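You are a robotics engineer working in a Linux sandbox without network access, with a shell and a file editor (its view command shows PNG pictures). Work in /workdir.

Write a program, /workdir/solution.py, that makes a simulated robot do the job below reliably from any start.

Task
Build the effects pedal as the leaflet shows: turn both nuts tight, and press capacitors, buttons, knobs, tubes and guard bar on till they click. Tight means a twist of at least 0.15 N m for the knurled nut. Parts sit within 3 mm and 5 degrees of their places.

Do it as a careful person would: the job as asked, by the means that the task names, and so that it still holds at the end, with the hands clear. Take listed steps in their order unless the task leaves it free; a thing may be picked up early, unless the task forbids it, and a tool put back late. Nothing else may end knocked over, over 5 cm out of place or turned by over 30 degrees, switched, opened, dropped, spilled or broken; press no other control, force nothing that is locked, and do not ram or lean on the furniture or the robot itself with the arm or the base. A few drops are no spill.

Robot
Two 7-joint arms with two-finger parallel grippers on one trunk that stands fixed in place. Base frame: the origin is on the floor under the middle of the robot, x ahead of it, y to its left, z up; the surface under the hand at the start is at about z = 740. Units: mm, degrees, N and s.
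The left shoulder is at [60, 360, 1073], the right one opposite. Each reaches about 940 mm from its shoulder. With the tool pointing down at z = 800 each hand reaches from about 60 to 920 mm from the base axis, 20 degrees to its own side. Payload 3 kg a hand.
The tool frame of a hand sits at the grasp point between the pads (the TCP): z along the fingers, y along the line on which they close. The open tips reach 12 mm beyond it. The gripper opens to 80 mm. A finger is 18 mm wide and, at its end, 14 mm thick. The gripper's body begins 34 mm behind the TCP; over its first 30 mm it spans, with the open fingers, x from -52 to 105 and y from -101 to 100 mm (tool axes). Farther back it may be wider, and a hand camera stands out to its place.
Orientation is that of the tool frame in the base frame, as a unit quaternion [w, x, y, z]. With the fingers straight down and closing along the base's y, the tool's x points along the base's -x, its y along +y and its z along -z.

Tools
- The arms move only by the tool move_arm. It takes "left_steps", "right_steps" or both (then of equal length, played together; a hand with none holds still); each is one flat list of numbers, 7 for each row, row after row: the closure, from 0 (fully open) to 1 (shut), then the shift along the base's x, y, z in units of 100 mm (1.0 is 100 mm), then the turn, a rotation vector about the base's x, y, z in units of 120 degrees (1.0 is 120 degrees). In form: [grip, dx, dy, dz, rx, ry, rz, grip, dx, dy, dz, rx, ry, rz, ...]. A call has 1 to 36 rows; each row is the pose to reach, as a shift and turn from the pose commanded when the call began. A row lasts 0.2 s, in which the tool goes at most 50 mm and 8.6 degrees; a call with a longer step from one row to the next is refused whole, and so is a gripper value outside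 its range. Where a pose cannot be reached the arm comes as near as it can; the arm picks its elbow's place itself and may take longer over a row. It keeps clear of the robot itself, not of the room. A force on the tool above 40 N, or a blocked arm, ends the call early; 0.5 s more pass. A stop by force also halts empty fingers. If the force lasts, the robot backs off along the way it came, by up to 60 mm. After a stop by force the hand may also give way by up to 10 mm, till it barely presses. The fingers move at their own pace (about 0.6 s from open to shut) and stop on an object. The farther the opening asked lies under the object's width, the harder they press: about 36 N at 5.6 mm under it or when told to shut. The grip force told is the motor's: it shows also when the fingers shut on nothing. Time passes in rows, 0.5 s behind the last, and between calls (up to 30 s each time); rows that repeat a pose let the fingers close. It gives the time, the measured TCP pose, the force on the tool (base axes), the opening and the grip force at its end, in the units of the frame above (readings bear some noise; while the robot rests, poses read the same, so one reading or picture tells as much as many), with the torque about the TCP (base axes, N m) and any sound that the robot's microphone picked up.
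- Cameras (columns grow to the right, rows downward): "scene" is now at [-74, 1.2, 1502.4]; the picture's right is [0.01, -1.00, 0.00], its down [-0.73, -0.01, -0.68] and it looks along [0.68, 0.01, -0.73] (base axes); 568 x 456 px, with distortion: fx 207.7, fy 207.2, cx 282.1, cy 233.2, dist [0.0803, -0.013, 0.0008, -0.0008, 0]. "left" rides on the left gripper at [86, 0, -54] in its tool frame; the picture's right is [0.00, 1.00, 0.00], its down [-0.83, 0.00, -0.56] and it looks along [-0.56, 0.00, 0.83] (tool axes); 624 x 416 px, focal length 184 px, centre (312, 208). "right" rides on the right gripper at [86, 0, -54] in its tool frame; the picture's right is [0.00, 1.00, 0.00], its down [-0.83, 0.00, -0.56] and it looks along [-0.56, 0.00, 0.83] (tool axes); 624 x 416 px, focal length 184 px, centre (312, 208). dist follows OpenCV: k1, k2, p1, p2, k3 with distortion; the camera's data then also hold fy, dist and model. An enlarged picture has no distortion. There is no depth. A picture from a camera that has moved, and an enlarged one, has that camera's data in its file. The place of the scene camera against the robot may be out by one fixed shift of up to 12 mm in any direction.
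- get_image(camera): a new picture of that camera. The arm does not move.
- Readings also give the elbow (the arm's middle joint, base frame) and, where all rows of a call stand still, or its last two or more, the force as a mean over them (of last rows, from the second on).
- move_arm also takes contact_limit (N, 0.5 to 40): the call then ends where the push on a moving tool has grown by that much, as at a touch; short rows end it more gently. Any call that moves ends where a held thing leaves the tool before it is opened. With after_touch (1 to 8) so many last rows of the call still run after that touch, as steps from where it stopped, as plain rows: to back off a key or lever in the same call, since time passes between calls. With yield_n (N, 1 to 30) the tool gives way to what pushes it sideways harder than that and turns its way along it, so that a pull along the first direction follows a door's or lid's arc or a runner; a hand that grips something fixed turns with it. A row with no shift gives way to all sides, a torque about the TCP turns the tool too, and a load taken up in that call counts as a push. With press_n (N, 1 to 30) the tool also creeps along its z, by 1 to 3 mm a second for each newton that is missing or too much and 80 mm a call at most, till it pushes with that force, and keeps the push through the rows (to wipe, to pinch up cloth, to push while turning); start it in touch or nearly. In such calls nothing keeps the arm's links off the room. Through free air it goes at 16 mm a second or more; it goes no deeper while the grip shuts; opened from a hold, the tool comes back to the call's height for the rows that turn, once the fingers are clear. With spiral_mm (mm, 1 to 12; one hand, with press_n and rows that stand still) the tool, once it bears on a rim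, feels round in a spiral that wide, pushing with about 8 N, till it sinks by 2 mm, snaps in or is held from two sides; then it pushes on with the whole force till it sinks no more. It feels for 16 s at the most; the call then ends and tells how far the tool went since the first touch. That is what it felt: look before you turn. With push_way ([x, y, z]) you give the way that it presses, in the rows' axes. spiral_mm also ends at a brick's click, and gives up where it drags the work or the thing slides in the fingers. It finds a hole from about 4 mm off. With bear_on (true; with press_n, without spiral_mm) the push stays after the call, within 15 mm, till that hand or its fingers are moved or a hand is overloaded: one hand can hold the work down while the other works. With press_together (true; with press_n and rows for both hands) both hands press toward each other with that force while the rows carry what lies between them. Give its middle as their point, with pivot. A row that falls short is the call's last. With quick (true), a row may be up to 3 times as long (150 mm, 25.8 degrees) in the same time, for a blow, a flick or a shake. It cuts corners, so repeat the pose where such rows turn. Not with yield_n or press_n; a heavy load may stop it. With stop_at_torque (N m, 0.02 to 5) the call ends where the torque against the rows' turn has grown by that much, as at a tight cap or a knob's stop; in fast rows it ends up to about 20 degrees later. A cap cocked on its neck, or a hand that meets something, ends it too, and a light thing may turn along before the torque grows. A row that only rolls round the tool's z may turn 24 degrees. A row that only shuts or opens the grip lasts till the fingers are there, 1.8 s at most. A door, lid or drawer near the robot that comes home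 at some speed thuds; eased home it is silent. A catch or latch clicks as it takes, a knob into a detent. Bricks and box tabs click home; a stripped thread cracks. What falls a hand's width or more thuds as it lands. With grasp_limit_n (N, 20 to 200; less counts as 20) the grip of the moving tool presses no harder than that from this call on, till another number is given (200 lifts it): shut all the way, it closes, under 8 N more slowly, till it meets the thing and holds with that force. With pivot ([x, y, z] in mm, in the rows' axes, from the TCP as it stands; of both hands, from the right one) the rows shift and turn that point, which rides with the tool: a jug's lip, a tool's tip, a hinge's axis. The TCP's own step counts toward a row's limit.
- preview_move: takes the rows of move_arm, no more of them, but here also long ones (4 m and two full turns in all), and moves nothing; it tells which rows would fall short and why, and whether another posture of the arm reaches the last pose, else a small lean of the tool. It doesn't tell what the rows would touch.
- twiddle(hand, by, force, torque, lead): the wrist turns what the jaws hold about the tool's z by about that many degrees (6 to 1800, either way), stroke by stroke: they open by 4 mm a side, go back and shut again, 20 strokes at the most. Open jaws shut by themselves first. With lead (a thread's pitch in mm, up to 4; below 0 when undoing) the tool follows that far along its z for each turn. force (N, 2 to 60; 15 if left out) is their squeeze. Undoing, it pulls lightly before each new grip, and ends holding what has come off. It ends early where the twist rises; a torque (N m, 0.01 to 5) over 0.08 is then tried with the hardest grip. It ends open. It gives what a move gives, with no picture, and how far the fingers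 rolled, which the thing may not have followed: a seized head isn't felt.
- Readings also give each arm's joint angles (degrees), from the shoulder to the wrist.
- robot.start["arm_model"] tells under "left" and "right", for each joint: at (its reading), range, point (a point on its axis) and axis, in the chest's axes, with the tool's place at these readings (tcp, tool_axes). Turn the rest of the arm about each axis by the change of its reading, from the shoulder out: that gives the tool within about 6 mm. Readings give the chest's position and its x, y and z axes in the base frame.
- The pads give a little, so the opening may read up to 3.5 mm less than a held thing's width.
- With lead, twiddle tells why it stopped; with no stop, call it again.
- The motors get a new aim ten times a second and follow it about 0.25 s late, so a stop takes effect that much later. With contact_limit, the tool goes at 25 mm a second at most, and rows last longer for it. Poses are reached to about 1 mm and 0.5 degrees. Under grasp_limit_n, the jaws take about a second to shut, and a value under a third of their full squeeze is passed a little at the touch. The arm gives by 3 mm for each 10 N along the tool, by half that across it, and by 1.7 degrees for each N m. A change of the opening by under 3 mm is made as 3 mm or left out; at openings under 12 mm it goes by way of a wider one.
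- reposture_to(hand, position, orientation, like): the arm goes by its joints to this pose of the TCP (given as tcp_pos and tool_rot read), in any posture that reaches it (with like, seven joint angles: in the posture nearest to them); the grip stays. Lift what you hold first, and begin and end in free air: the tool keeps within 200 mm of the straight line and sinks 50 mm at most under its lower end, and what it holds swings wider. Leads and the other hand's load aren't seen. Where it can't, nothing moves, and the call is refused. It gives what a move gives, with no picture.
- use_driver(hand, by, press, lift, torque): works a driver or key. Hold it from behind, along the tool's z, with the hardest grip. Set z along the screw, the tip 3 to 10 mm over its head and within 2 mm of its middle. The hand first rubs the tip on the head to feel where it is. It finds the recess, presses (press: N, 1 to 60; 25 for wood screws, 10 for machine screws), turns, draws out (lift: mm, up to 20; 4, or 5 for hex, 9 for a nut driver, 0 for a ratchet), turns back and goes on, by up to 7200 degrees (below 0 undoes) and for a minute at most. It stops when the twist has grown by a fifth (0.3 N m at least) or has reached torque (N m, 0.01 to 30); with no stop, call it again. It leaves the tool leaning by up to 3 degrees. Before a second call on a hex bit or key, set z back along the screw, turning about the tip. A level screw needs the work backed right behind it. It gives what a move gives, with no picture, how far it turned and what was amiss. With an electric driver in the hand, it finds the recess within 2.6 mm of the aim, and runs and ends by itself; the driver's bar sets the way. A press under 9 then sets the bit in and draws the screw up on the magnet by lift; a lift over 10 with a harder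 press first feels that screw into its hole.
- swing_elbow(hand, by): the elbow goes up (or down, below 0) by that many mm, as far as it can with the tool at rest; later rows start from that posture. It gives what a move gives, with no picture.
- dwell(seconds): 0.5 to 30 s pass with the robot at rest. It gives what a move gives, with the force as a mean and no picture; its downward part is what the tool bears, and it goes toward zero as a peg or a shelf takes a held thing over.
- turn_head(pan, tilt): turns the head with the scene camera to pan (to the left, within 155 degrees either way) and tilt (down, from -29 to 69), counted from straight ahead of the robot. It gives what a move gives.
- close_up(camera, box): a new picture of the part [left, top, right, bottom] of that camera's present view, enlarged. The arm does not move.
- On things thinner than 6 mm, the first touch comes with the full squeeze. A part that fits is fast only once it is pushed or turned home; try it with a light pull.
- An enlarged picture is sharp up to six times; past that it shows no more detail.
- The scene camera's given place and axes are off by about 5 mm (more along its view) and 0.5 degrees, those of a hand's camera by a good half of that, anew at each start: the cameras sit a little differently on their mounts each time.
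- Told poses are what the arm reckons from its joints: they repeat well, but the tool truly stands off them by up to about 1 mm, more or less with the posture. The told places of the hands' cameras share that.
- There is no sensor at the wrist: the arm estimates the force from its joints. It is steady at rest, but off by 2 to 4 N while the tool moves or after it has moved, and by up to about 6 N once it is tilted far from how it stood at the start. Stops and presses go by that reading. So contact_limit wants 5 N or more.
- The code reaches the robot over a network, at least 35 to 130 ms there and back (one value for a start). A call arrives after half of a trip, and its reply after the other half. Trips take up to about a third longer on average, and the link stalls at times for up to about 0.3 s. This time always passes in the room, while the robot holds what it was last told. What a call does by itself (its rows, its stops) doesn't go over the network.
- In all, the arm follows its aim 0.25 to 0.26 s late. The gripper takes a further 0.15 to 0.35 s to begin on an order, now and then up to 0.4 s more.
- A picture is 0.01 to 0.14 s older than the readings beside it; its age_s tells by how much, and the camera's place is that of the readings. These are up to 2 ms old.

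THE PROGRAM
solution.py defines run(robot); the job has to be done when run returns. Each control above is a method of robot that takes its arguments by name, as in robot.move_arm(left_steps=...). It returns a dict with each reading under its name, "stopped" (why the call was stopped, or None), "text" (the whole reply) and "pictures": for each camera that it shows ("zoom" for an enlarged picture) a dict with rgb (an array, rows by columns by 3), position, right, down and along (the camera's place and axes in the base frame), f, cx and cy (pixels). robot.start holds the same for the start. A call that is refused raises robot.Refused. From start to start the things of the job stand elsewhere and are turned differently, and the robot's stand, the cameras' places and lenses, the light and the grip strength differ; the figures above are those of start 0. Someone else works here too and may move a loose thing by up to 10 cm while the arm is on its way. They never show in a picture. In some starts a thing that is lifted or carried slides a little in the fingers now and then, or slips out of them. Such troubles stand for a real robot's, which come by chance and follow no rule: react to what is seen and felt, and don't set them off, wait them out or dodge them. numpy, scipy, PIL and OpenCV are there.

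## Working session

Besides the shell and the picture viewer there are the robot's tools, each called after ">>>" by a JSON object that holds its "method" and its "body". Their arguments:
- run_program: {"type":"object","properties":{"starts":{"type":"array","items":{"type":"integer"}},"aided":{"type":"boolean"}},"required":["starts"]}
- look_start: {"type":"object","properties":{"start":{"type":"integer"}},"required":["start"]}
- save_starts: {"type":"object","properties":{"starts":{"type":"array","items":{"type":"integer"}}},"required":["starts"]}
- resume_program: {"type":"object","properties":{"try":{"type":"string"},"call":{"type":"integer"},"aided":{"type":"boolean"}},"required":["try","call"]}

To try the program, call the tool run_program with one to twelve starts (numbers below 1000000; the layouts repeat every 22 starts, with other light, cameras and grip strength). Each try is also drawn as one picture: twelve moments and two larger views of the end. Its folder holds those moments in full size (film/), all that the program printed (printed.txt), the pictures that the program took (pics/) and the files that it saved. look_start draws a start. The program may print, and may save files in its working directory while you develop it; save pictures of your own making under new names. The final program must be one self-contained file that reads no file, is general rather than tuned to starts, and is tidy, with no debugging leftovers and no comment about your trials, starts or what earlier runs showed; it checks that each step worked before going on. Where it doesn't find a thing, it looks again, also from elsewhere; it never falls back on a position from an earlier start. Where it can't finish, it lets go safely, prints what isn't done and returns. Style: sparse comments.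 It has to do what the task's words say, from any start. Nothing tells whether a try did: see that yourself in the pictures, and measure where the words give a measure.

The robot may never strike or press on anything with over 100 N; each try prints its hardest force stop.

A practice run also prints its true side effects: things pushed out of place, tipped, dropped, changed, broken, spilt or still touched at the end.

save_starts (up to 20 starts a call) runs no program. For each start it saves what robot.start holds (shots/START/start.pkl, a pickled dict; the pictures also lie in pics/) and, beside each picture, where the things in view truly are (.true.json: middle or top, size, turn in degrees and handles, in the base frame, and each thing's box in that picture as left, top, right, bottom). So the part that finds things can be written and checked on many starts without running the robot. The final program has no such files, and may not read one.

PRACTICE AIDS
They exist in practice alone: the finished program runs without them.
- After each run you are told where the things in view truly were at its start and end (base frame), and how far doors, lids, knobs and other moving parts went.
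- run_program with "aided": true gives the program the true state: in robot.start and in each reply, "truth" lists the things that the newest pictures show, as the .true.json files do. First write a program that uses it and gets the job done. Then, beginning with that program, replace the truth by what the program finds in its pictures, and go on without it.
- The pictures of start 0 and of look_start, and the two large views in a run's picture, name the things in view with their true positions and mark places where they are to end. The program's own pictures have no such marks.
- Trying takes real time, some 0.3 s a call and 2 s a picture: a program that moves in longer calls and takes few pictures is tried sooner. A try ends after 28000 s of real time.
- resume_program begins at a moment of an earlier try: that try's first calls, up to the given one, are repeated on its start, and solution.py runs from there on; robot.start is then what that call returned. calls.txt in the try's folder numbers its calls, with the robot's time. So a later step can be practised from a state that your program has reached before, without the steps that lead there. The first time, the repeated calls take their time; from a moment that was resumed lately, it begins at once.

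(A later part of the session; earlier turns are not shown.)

View /tmp/m.png

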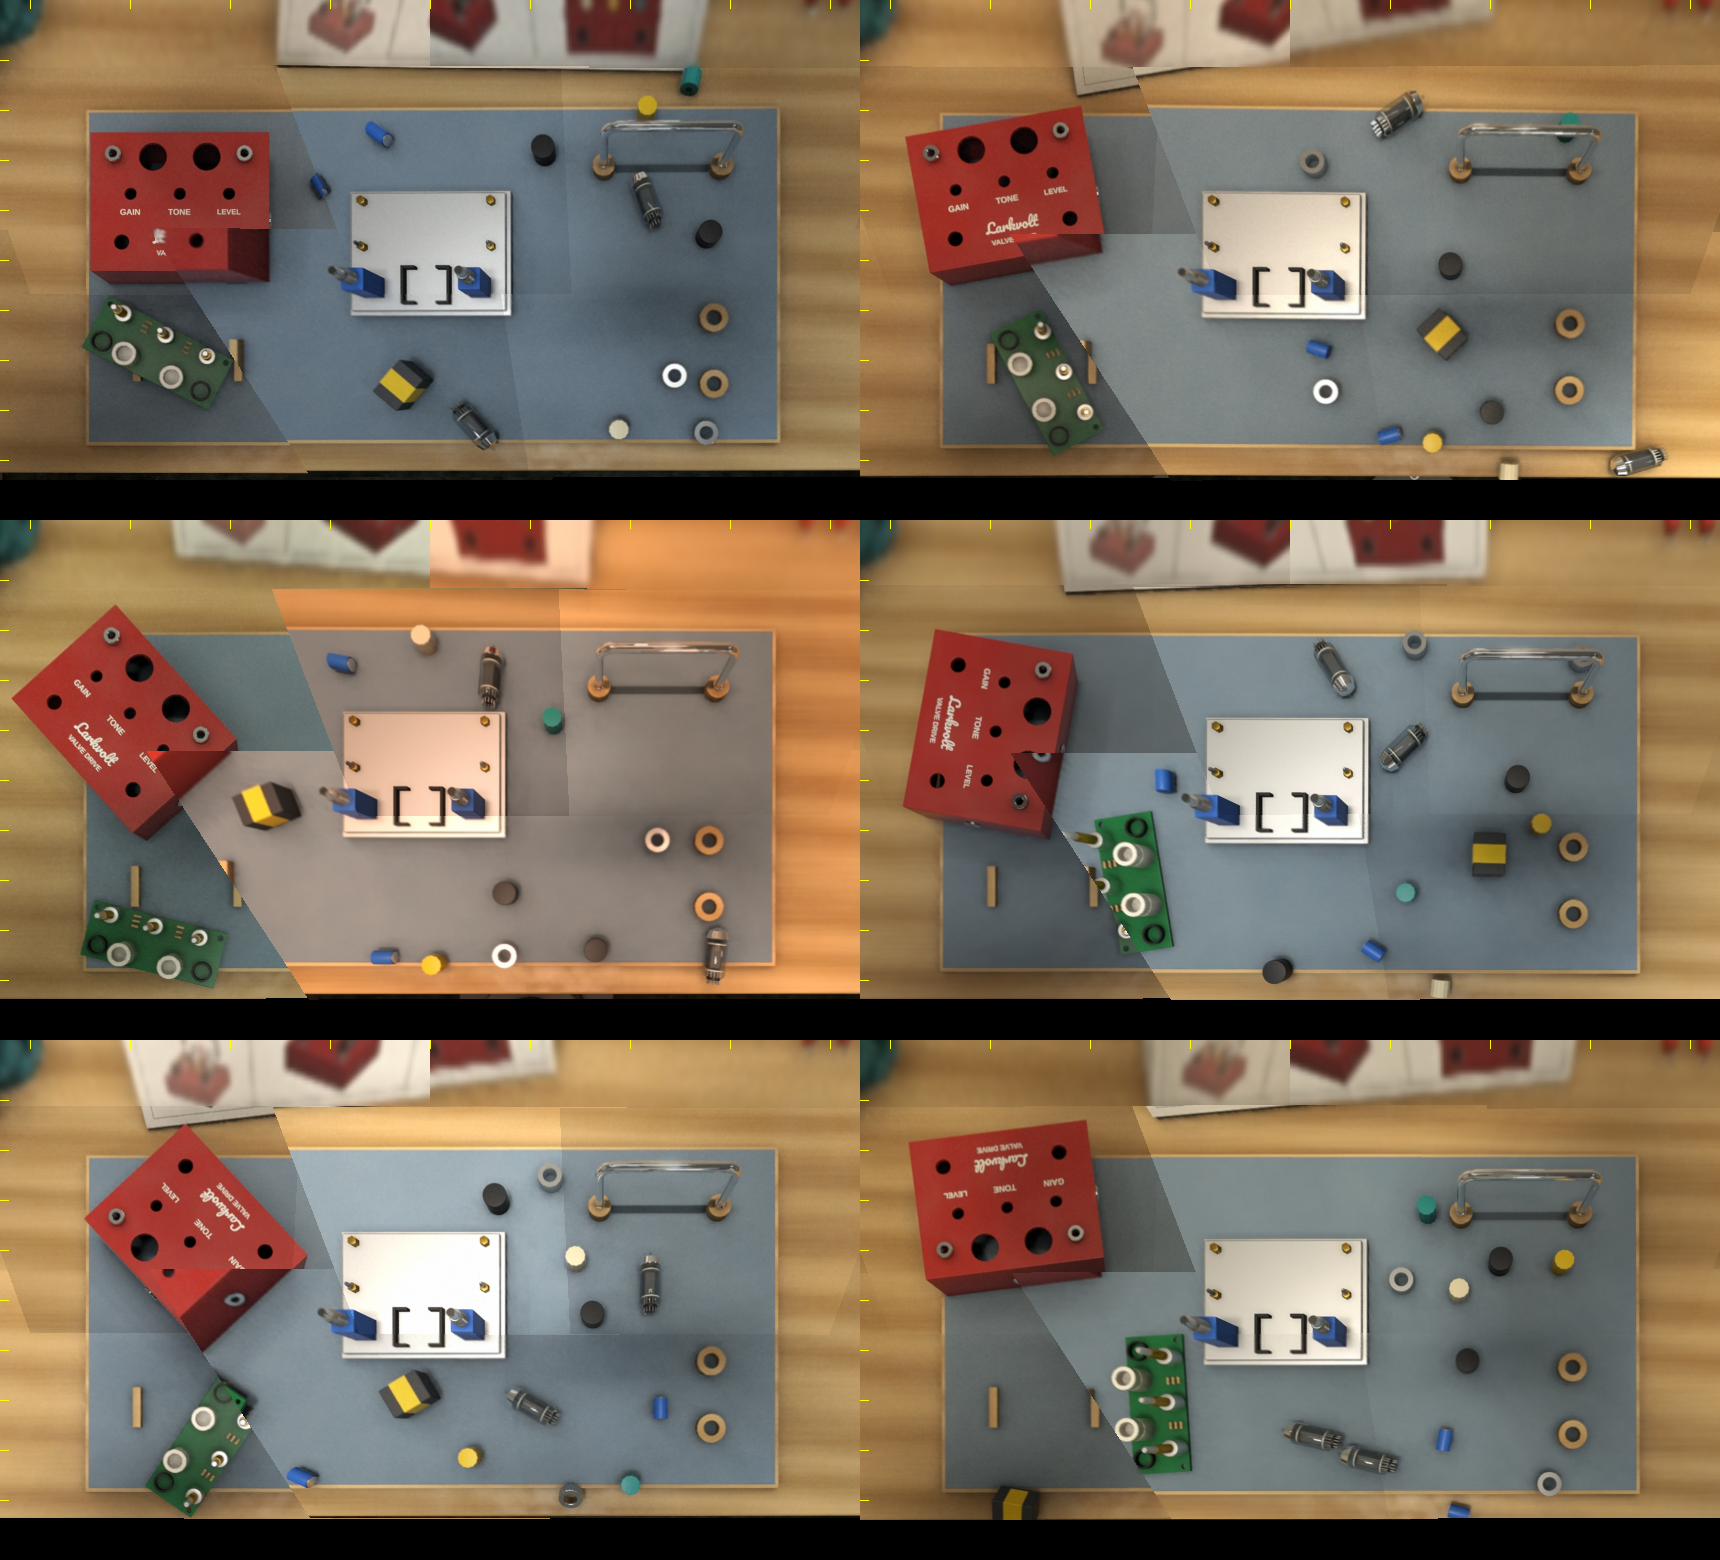

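```bash
cd /workdir; ls -la . src dev runs | head -120; cat build.py
```

```text
.:
total 72
drwxr-xr-x  8 agent agent  4096 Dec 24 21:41 .
drwxr-xr-x 22 root  root   4096 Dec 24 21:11 ..
-rw-r--r--  1 agent agent   483 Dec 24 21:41 build.py
drwxr-xr-x  2 agent agent  4096 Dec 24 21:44 dev
-rw-r--r--  1 agent agent   806 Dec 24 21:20 mont.py
drwxr-xr-x  2 agent agent  4096 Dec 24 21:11 pics
drwxr-xr-x 17 agent agent  4096 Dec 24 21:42 runs
drwxr-xr-x 24 agent agent  4096 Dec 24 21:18 shots
-rw-r--r--  1 agent agent 23102 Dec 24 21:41 solution.py
drwxr-xr-x  2 agent agent  4096 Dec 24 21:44 src
drwxr-xr-x  3 agent agent  4096 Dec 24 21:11 start0
-rw-r--r--  1 agent agent   722 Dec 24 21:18 truth.py

dev:
total 64
drwxr-xr-x 2 agent agent 4096 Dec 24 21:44 .
drwxr-xr-x 8 agent agent 4096 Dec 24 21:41 ..
-rw-r--r-- 1 agent agent 1514 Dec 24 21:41 c1.py
-rw-r--r-- 1 agent agent 1714 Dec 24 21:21 e1.py
-rw-r--r-- 1 agent agent 1817 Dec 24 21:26 e2.py
-rw-r--r-- 1 agent agent 3889 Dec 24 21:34 e3.py
-rw-r--r-- 1 agent agent 5158 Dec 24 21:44 lib.py
-rw-r--r-- 1 agent agent 2036 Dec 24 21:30 m1.py
-rw-r--r-- 1 agent agent  893 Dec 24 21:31 m2.py
-rw-r--r-- 1 agent agent 1010 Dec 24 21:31 m3.py
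-rw-r--r-- 1 agent agent 4222 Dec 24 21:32 m4.py
-rw-r--r-- 1 agent agent 1459 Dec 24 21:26 meas.py
-rw-r--r-- 1 agent agent 2182 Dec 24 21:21 mini.py
-rw-r--r-- 1 agent agent  701 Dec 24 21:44 v1.py

runs:
total 68
drwxr-xr-x 17 agent agent 4096 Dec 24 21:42 .
drwxr-xr-x  8 agent agent 4096 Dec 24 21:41 ..
drwxr-xr-x  4 agent agent 4096 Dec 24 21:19 003_start0
drwxr-xr-x  4 agent agent 4096 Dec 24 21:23 004_start0
drwxr-xr-x  4 agent agent 4096 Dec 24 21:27 005_start0
drwxr-xr-x  4 agent agent 4096 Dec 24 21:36 006_start14
drwxr-xr-x  4 agent agent 4096 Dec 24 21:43 007_start0
drwxr-xr-x  4 agent agent 4096 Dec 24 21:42 007_start1
drwxr-xr-x  4 agent agent 4096 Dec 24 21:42 007_start10
drwxr-xr-x  4 agent agent 4096 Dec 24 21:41 007_start11
drwxr-xr-x  4 agent agent 4096 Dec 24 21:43 007_start13
drwxr-xr-x  4 agent agent 4096 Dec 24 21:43 007_start17
drwxr-xr-x  4 agent agent 4096 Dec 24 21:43 007_start18
drwxr-xr-x  4 agent agent 4096 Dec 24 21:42 007_start2
drwxr-xr-x  4 agent agent 4096 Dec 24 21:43 007_start3
drwxr-xr-x  4 agent agent 4096 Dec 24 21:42 007_start8
drwxr-xr-x  4 agent agent 4096 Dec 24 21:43 007_start9

src:
total 36
drwxr-xr-x 2 agent agent 4096 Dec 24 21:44 .
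drwxr-xr-x 8 agent agent 4096 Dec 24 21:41 ..
-rw-r--r-- 1 agent agent 1524 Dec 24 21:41 05_dev.py
-rw-r--r-- 1 agent agent 3651 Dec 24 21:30 10_geometry.py
-rw-r--r-- 1 agent agent 9238 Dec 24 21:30 20_edges.py
-rw-r--r-- 1 agent agent 7150 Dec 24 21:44 30_arms.py
import sys,glob,re
final='--final' in sys.argv
extra=[a for a in sys.argv[1:] if a.endswith('.py')]
out=''
for f in sorted(glob.glob('/workdir/src/*.py')):
    if final and 'dev' in f: continue
    out+=open(f).read()
for f in extra: out+='\n'+open(f).read()
if final: out=''.join(l for l in out.splitlines(True) if '#DEV' not in l)
else: out+="\nDEV['live']=True\n"
compile(out,'solution.py','exec')
open('/workdir/solution.py','w').write(out); print(len(out.splitlines()),'lines')
```

```bash
cd /workdir; cat src/05_dev.py src/10_geometry.py src/20_edges.py
```

```text
import time, pickle, numpy as np
DEV = dict(log=None, n=0, pics=[], tag='', t0=time.time(), truth=None, t=0)
def log(*a):
    if DEV['log'] is None: DEV['log'] = open('log.txt', 'w') if DEV.get('live') else __import__('sys').stdout
    with np.printoptions(precision=1, suppress=True, linewidth=200):
        print(*[round(float(x), 2) if isinstance(x, (float, np.floating)) else x for x in a], file=DEV['log'], flush=True)
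def note_call(tool, args, r):
    DEV['n'] += 1
    if r.get('truth'): DEV['truth'] = r['truth']
    DEV['t'] = r.get('t', DEV['t'])
    if tool == 'close_up': return
    h = args.get('hand') or ('left' if 'left_steps' in args else 'right')
    extra = [l[:170] for l in r['text'].split('\n') if not l.startswith(('left_', 'right_', 'chest', 'head', 't:', 'stops so far')) and 'joints allow' not in l]
    opt = {k: v for k, v in args.items() if not k.endswith('steps') and k not in ('hand', 'position', 'orientation', 'like')}
    log(f"  .{DEV['n']} {tool[:4]} {h[0]}", r.get(h + '_tcp_pos'), 'F', r.get(h + '_contact_force'), 'w', r.get(h + '_width'), 'j', [int(v) for v in r.get(h + '_joint angles', [])], opt or '', *extra)
def note_picture(p):
    p.id = len(DEV['pics'])
    DEV['pics'].append(dict(n=DEV['n'], tag=DEV['tag'], hand=p.arm.name, tool=(p.tool.p, p.tool.R), pos=p.told.p, f=p.f, c=p.centre, mount=(p.mount.error.p, p.mount.error.R),
        arms=[((a.pose.p, a.pose.R), a.width) for a in p.arm.rig.arms], truth=DEV['truth']))
    pickle.dump(DEV['pics'], open('index.pkl', 'wb'))
import cv2
import numpy as np
from scipy.spatial.transform import Rotation

X, Y, Z = np.eye(3)


def vec(*v):
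    return np.array(v, float)


def norm(v):
    return float(np.linalg.norm(v))


def unit(v):
    return v / (np.linalg.norm(v, axis=-1, keepdims=True) + 1e-12)


def spin(rotvec):
    return Rotation.from_rotvec(rotvec, degrees=True).as_matrix()


def turn(axis, degrees):
    return spin(unit(axis) * degrees)


def rotvec(R):
    return Rotation.from_matrix(R).as_rotvec(degrees=True)


def angle(a, b):
    return float(np.degrees(np.arccos(np.clip(unit(a) @ unit(b), -1, 1))))


def swing(a, b):
    """The smallest rotation that takes direction a to direction b."""
    axis = np.cross(a, b)
    if norm(axis) < 1e-9:
        axis = np.cross(a, X if abs(a[0]) < 0.9 * norm(a) else Y)
    return turn(axis, angle(a, b))


def heading(degrees):
    return turn(Z, degrees) @ X


def bearing(v):
    return float(np.degrees(np.arctan2(v[1], v[0])))


def wrap(degrees, period=360):
    return (degrees + period / 2) % period - period / 2


class Pose:
    def __init__(self, p=(0, 0, 0), R=None):
        self.p = np.array(p, float)
        self.R = np.eye(3) if R is None else np.array(R, float)

    def __matmul__(self, other):
        if isinstance(other, Pose):
            return Pose(self.p + self.R @ other.p, self.R @ other.R)
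        return np.asarray(other, float) @ self.R.T + self.p

    @property
    def inv(self):
        return Pose(-self.R.T @ self.p, self.R.T)

    @property
    def axis(self):
        return self.R[:, 2]

    def shifted(self, d):
        return Pose(self.p + d, self.R)

    def nudged(self, d):
        return Pose(self.p + d[:3], spin(d[3:6]) @ self.R)

    def toward(self, other, share):
        return self.nudged(share * self.gap(other))

    def gap(self, other):
        return np.r_[other.p - self.p, rotvec(other.R @ self.R.T)]


class Box:
    def __init__(self, x, y, z):
        self.lo, self.hi = np.sort(np.array([x, y, z], float)).T

    def span(self, eye, rays, inset):
        rays = np.where(abs(rays) < 1e-9, 1e-9, rays)
        a, b = (self.lo + inset - eye) / rays, (self.hi - inset - eye) / rays
        return np.minimum(a, b).max(-1), np.maximum(a, b).min(-1)

    def distance(self, P):
        d = np.maximum(self.lo - P, P - self.hi)
        return np.linalg.norm(np.maximum(d, 0), axis=-1) + np.minimum(d.max(-1), 0)


class Post:
    """An upright cylinder."""

    def __init__(self, r, z, at=(0, 0)):
        self.r, self.z, self.at = r, z, np.array(at, float)

    def span(self, eye, rays, inset):
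        e, d = eye[:2] - self.at, rays[..., :2]
        a, b = (d * d).sum(-1) + 1e-12, d @ e
        disc = b * b - a * (e @ e - (self.r - inset) ** 2)
        root = np.sqrt(np.maximum(disc, 0))
        dz = np.where(abs(rays[..., 2]) < 1e-9, 1e-9, rays[..., 2])
        lo, hi = (self.z[0] + inset - eye[2]) / dz, (self.z[1] - inset - eye[2]) / dz
        near = np.maximum((-b - root) / a, np.minimum(lo, hi))
        far = np.minimum((-b + root) / a, np.maximum(lo, hi))
        return near, np.where(disc > 0, far, -np.inf)

    def distance(self, P):
        radial = np.linalg.norm(P[..., :2] - self.at, axis=-1) - self.r
        axial = np.maximum(self.z[0] - P[..., 2], P[..., 2] - self.z[1])
        outside = np.hypot(np.maximum(radial, 0), np.maximum(axial, 0))
        return outside + np.minimum(np.maximum(radial, axial), 0)


def hidden(P, eye, solids, inset):
    out = np.zeros(P.shape[:-1], bool)
    for solid in solids:
        near, far = solid.span(eye, P - eye, inset)
        out |= (near < far) & (near < 1) & (far > 0)
    return out


# ---------------------------------------------------------------- pictures and edge models

# How the colour inside an edge differs from that outside it; ANY takes every contrast.
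ANY, LIGHT, DARK = vec(0, 0, 0), unit(vec(1, 1, 1)), unit(vec(-1, -1, -1))
RED, GREEN, BLUE = unit(vec(2, -1, -1)), unit(vec(-1, 1.6, -0.6)), unit(vec(-1, 0, 1))
YELLOW, TEAL = unit(vec(1, 1, -2)), unit(vec(-2, 1, 1))


class Picture:
    def __init__(self, data, mount, tool=None, blinds=()):
        self.rgb = np.asarray(data["rgb"], np.float32)
        self.height, self.width = self.rgb.shape[:2]
        self.f, self.centre = float(data["f"]), vec(data["cx"], data["cy"]) - 0.5
        axes = np.array([data["right"], data["down"], data["along"]], float).T
        self.told = Pose(data["position"], Rotation.from_matrix(axes).as_matrix())
        self.mount, self.tool, self.blinds = mount, tool, blinds
        self.soft = cv2.GaussianBlur(self.rgb, (0, 0), 0.8)

    @property
    def camera(self):
        return self.told @ self.mount.error

    def project(self, P, camera=None):
        v = (camera or self.camera).inv @ P
        return self.centre + self.f * v[..., :2] / np.maximum(v[..., 2:], 1.0)

    def rays(self, uv):
        d = (np.asarray(uv, float) - self.centre) / self.f
        return np.concatenate([d, np.ones_like(d[..., :1])], -1) @ self.camera.R.T

    def on_level(self, uv, z):
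        eye, d = self.camera.p, self.rays(uv)
        return eye + d * (z - eye[2]) / np.minimum(d[..., 2:], -1e-3)

    def shows(self, P, border=3):
        uv, eye = self.project(P), self.camera.p
        ok = (uv > border).all(-1) & (uv < vec(self.width, self.height) - 1 - border).all(-1)
        for pose, solids in self.blinds:
            ok &= ~hidden(pose.inv @ P, pose.inv @ eye, solids, -0.7)
        return ok

    def sample(self, uv, image=None):
        image = self.soft if image is None else image
        flat = np.asarray(uv, np.float32).reshape(-1, 2)
        grid = np.concatenate([flat, np.zeros((-len(flat) % 256 + 256, 2), np.float32)]).reshape(-1, 256, 2)
        out = cv2.remap(image, grid, None, cv2.INTER_LINEAR, borderMode=cv2.BORDER_REPLICATE)
        return out.reshape(-1, *image.shape[2:])[:len(flat)].reshape(uv.shape[:-1] + image.shape[2:])

    def colour(self, P):
        return self.sample(self.project(P))

    def scale(self, p):
        """Pixels for each mm at p."""
        return self.f / max((self.camera.inv @ p)[2], 20.0)


class Mount:
    """How a camera truly sits against its told place."""

    def __init__(self):
        self.error = Pose()


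def edge(P, along, outward, tone):
    return np.stack(np.broadcast_arrays(P, along, outward, tone), 1)


def line(a, b, outward, tone, step=2.5):
    a, b = np.asarray(a, float), np.asarray(b, float)
    n = max(2, int(norm(b - a) / step))
    return edge(a + np.outer((np.arange(n) + 0.5) / n, b - a), unit(b - a), outward, tone)


def rim(r, z, tone, at=(0, 0), n=24):
    t = (np.arange(n) + 0.5) * 2 * np.pi / n
    out = np.stack([np.cos(t), np.sin(t), 0 * t], 1)
    return edge(vec(*at, z) + r * out, np.cross(Z, out), out, tone)


def frame(x, y, z, tone, step=2.5, skip=1.0):
    sides = [line((v, y[0] + skip, z), (v, y[1] - skip, z), s * X, tone, step) for v, s in zip(x, (-1, 1))]
    sides += [line((x[0] + skip, v, z), (x[1] - skip, v, z), s * Y, tone, step) for v, s in zip(y, (-1, 1))]
    return np.concatenate(sides)


def limbs(post, eye, tone, step=1.5):
    """The two straight edges of a cylinder's silhouette."""
    d = eye[:2] - post.at
    if norm(d) < 1.2 * post.r:
        return np.zeros((0, 4, 3))
    half = np.degrees(np.arccos(post.r / norm(d)))
    sides = [heading(bearing(d) + s * half) for s in (-1, 1)]
    return np.concatenate([line(vec(*post.at, post.z[0]) + post.r * n, vec(*post.at, post.z[1]) + post.r * n,
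                                n, tone, step) for n in sides])


def post_outline(post, eye, tone, n=32):
    parts = [limbs(post, eye, tone)]
    for z, sign in zip(post.z, (-1, 1)):
        e = rim(post.r, z, tone, post.at, n)
        e = e[(((eye - e[:, 0]) * e[:, 2]).sum(1) > 0) != (sign * (eye[2] - z) > 0)]
        e[:, 2] += sign * Z
        parts.append(e)
    return np.concatenate(parts)


def box_outline(box, eye, tone, step=2.5, inner=None):
    parts, ends = [], (box.lo, box.hi)
    for k in range(3):
        i, j = (k + 1) % 3, (k + 2) % 3
        for si in (0, 1):
            for sj in (0, 1):
                a, b, out = box.lo.copy(), box.hi.copy(), np.zeros(3)
                a[i] = b[i] = ends[si][i]
                a[j] = b[j] = ends[sj][j]
                a[k], b[k], out[i], out[j] = a[k] + 1, b[k] - 1, 2 * si - 1, 2 * sj - 1
                facing = int(out[i] * (eye[i] - a[i]) > 0) + int(out[j] * (eye[j] - a[j]) > 0)
                if facing == 1 or (facing == 2 and inner is not None):
                    parts.append(line(a, b, out, tone if facing == 1 else inner, step))
    return np.concatenate(parts)


class Model:
    """A part: solids that take up room, and the edges that it shows to an eye."""

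    def __init__(self, solids, edges):
        self.solids, self.edges = solids, edges


class Trace:
    """The visible edges of a model at a pose in one picture."""

    def __init__(self, picture, model, pose):
        eye = pose.inv @ picture.camera.p
        e = np.concatenate(model.edges(eye))
        e = e[~hidden(e[:, 0], eye, model.solids, 0.35)]
        self.expected = len(e)
        e = e[picture.shows(pose @ e[:, 0])]
        self.picture, self.P, self.tone = picture, e[:, 0], e[:, 3]
        self.uv = picture.project(pose @ self.P)
        self.along = unit(picture.project(pose @ (self.P + 0.1 * e[:, 1])) - self.uv)
        normal = self.along[:, ::-1] * vec(1, -1)
        outward = picture.project(pose @ (self.P + 0.1 * e[:, 2])) - self.uv
        self.normal = normal * np.where((normal * outward).sum(1) < 0, -1, 1)[:, None]

    def contrast(self, reach):
        """The wanted contrast, and the plain one, at each pixel along each edge's normal."""
        s = np.arange(-reach - 3, reach + 4)
        uv = self.uv[:, None] + s[:, None] * self.normal[:, None]
        v = sum(self.picture.sample(uv + k * self.along[:, None]) for k in (-1.5, 0, 1.5)) / 3
        step = v[:, 2:-4] - v[:, 4:-2]
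        ratio = step / ((v[:, :-6] + v[:, 6:]) / 2 + 14)
        free = ~self.tone.any(1)
        wanted = np.where(free[:, None], np.linalg.norm(ratio, axis=2), (ratio * self.tone[:, None]).sum(2))
        return wanted, np.linalg.norm(step, axis=2)

    def match(self, reach, least=0.04):
        wanted, plain = self.contrast(reach + 2)
        s, rows = np.arange(-reach - 2, reach + 3), np.arange(len(wanted))
        merit = np.sqrt(np.maximum(wanted, 0)) * np.exp(-0.35 * (s / reach) ** 2)
        peak = (wanted[:, 2:-2] >= wanted[:, 1:-3]) & (wanted[:, 2:-2] >= wanted[:, 3:-1])
        k = 2 + np.argmax(merit[:, 2:-2] * peak, 1)
        self.weight = np.clip(wanted[rows, k] / least - 1, 0, 1) * peak[rows, k - 2]
        k = k + np.argmax([plain[rows, k + d] for d in (-1, 0, 1)], 0) - 1
        a, b, c = (plain[rows, k + d] for d in (-1, 0, 1))
        offset = s[k] + np.clip(0.5 * (a - c) / np.minimum(a - 2 * b + c, -1e-6), -0.7, 0.7)
        self.found = self.uv + offset[:, None] * self.normal
        return self

    def misses(self, pose, camera=None):
        return ((self.picture.project(pose @ self.P, camera) - self.found) * self.normal).sum(1)


def solve(misses, weight, spread, start, width):
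    """Robust least squares; spread is how far each unknown may stray from zero."""
    x = np.array(start, float)
    r = misses(x)
    J = np.stack([(misses(x + 0.01 * d) - r) / 0.01 for d in np.eye(len(x))], 1)
    step, prior = np.zeros(len(x)), 1 / np.asarray(spread, float) ** 2
    for k in range(8):
        w = weight / (1 + ((r + J @ step) / (width * max(1, 3 - k / 2))) ** 2) ** 2 / 4
        step = -np.linalg.solve(J.T @ (J * w[:, None]) + np.diag(prior), J.T @ (w * r) + prior * x)
    return x + step


class Fit:
    """A model's pose, drawn onto the edges in some pictures. Quality is the share of edges found."""

    def __init__(self, model, pose, pictures, spread, reaches=(3, 1.5, 0.8, 0.5), held=False):
        def placed(x, picture):
            return picture.tool @ pose.nudged(x) if held else pose.nudged(x)

        def misses(x):
            return np.concatenate([t.misses(placed(x, t.picture)) for t in traces])

        x, self.quality, self.seen = np.zeros(6), 0.0, 0.0
        for reach in reaches:
            traces = [Trace(p, model, placed(x, p)) for p in pictures]
            expected = sum(t.expected for t in traces)
            traces = [t for t in traces if len(t.P) > 3]
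            if not traces:
                break
            pixels = [max(2, round(reach * t.picture.scale(placed(x, t.picture).p))) for t in traces]
            weight = np.concatenate([t.match(n).weight for t, n in zip(traces, pixels)])
            x = solve(misses, weight, spread, x, max(1.0, np.mean(pixels) / 3))
            self.quality = float(np.mean(weight / (1 + (misses(x) / 1.5) ** 4)))
            self.seen = len(weight) / expected
        self.pose = pose.nudged(x)
```

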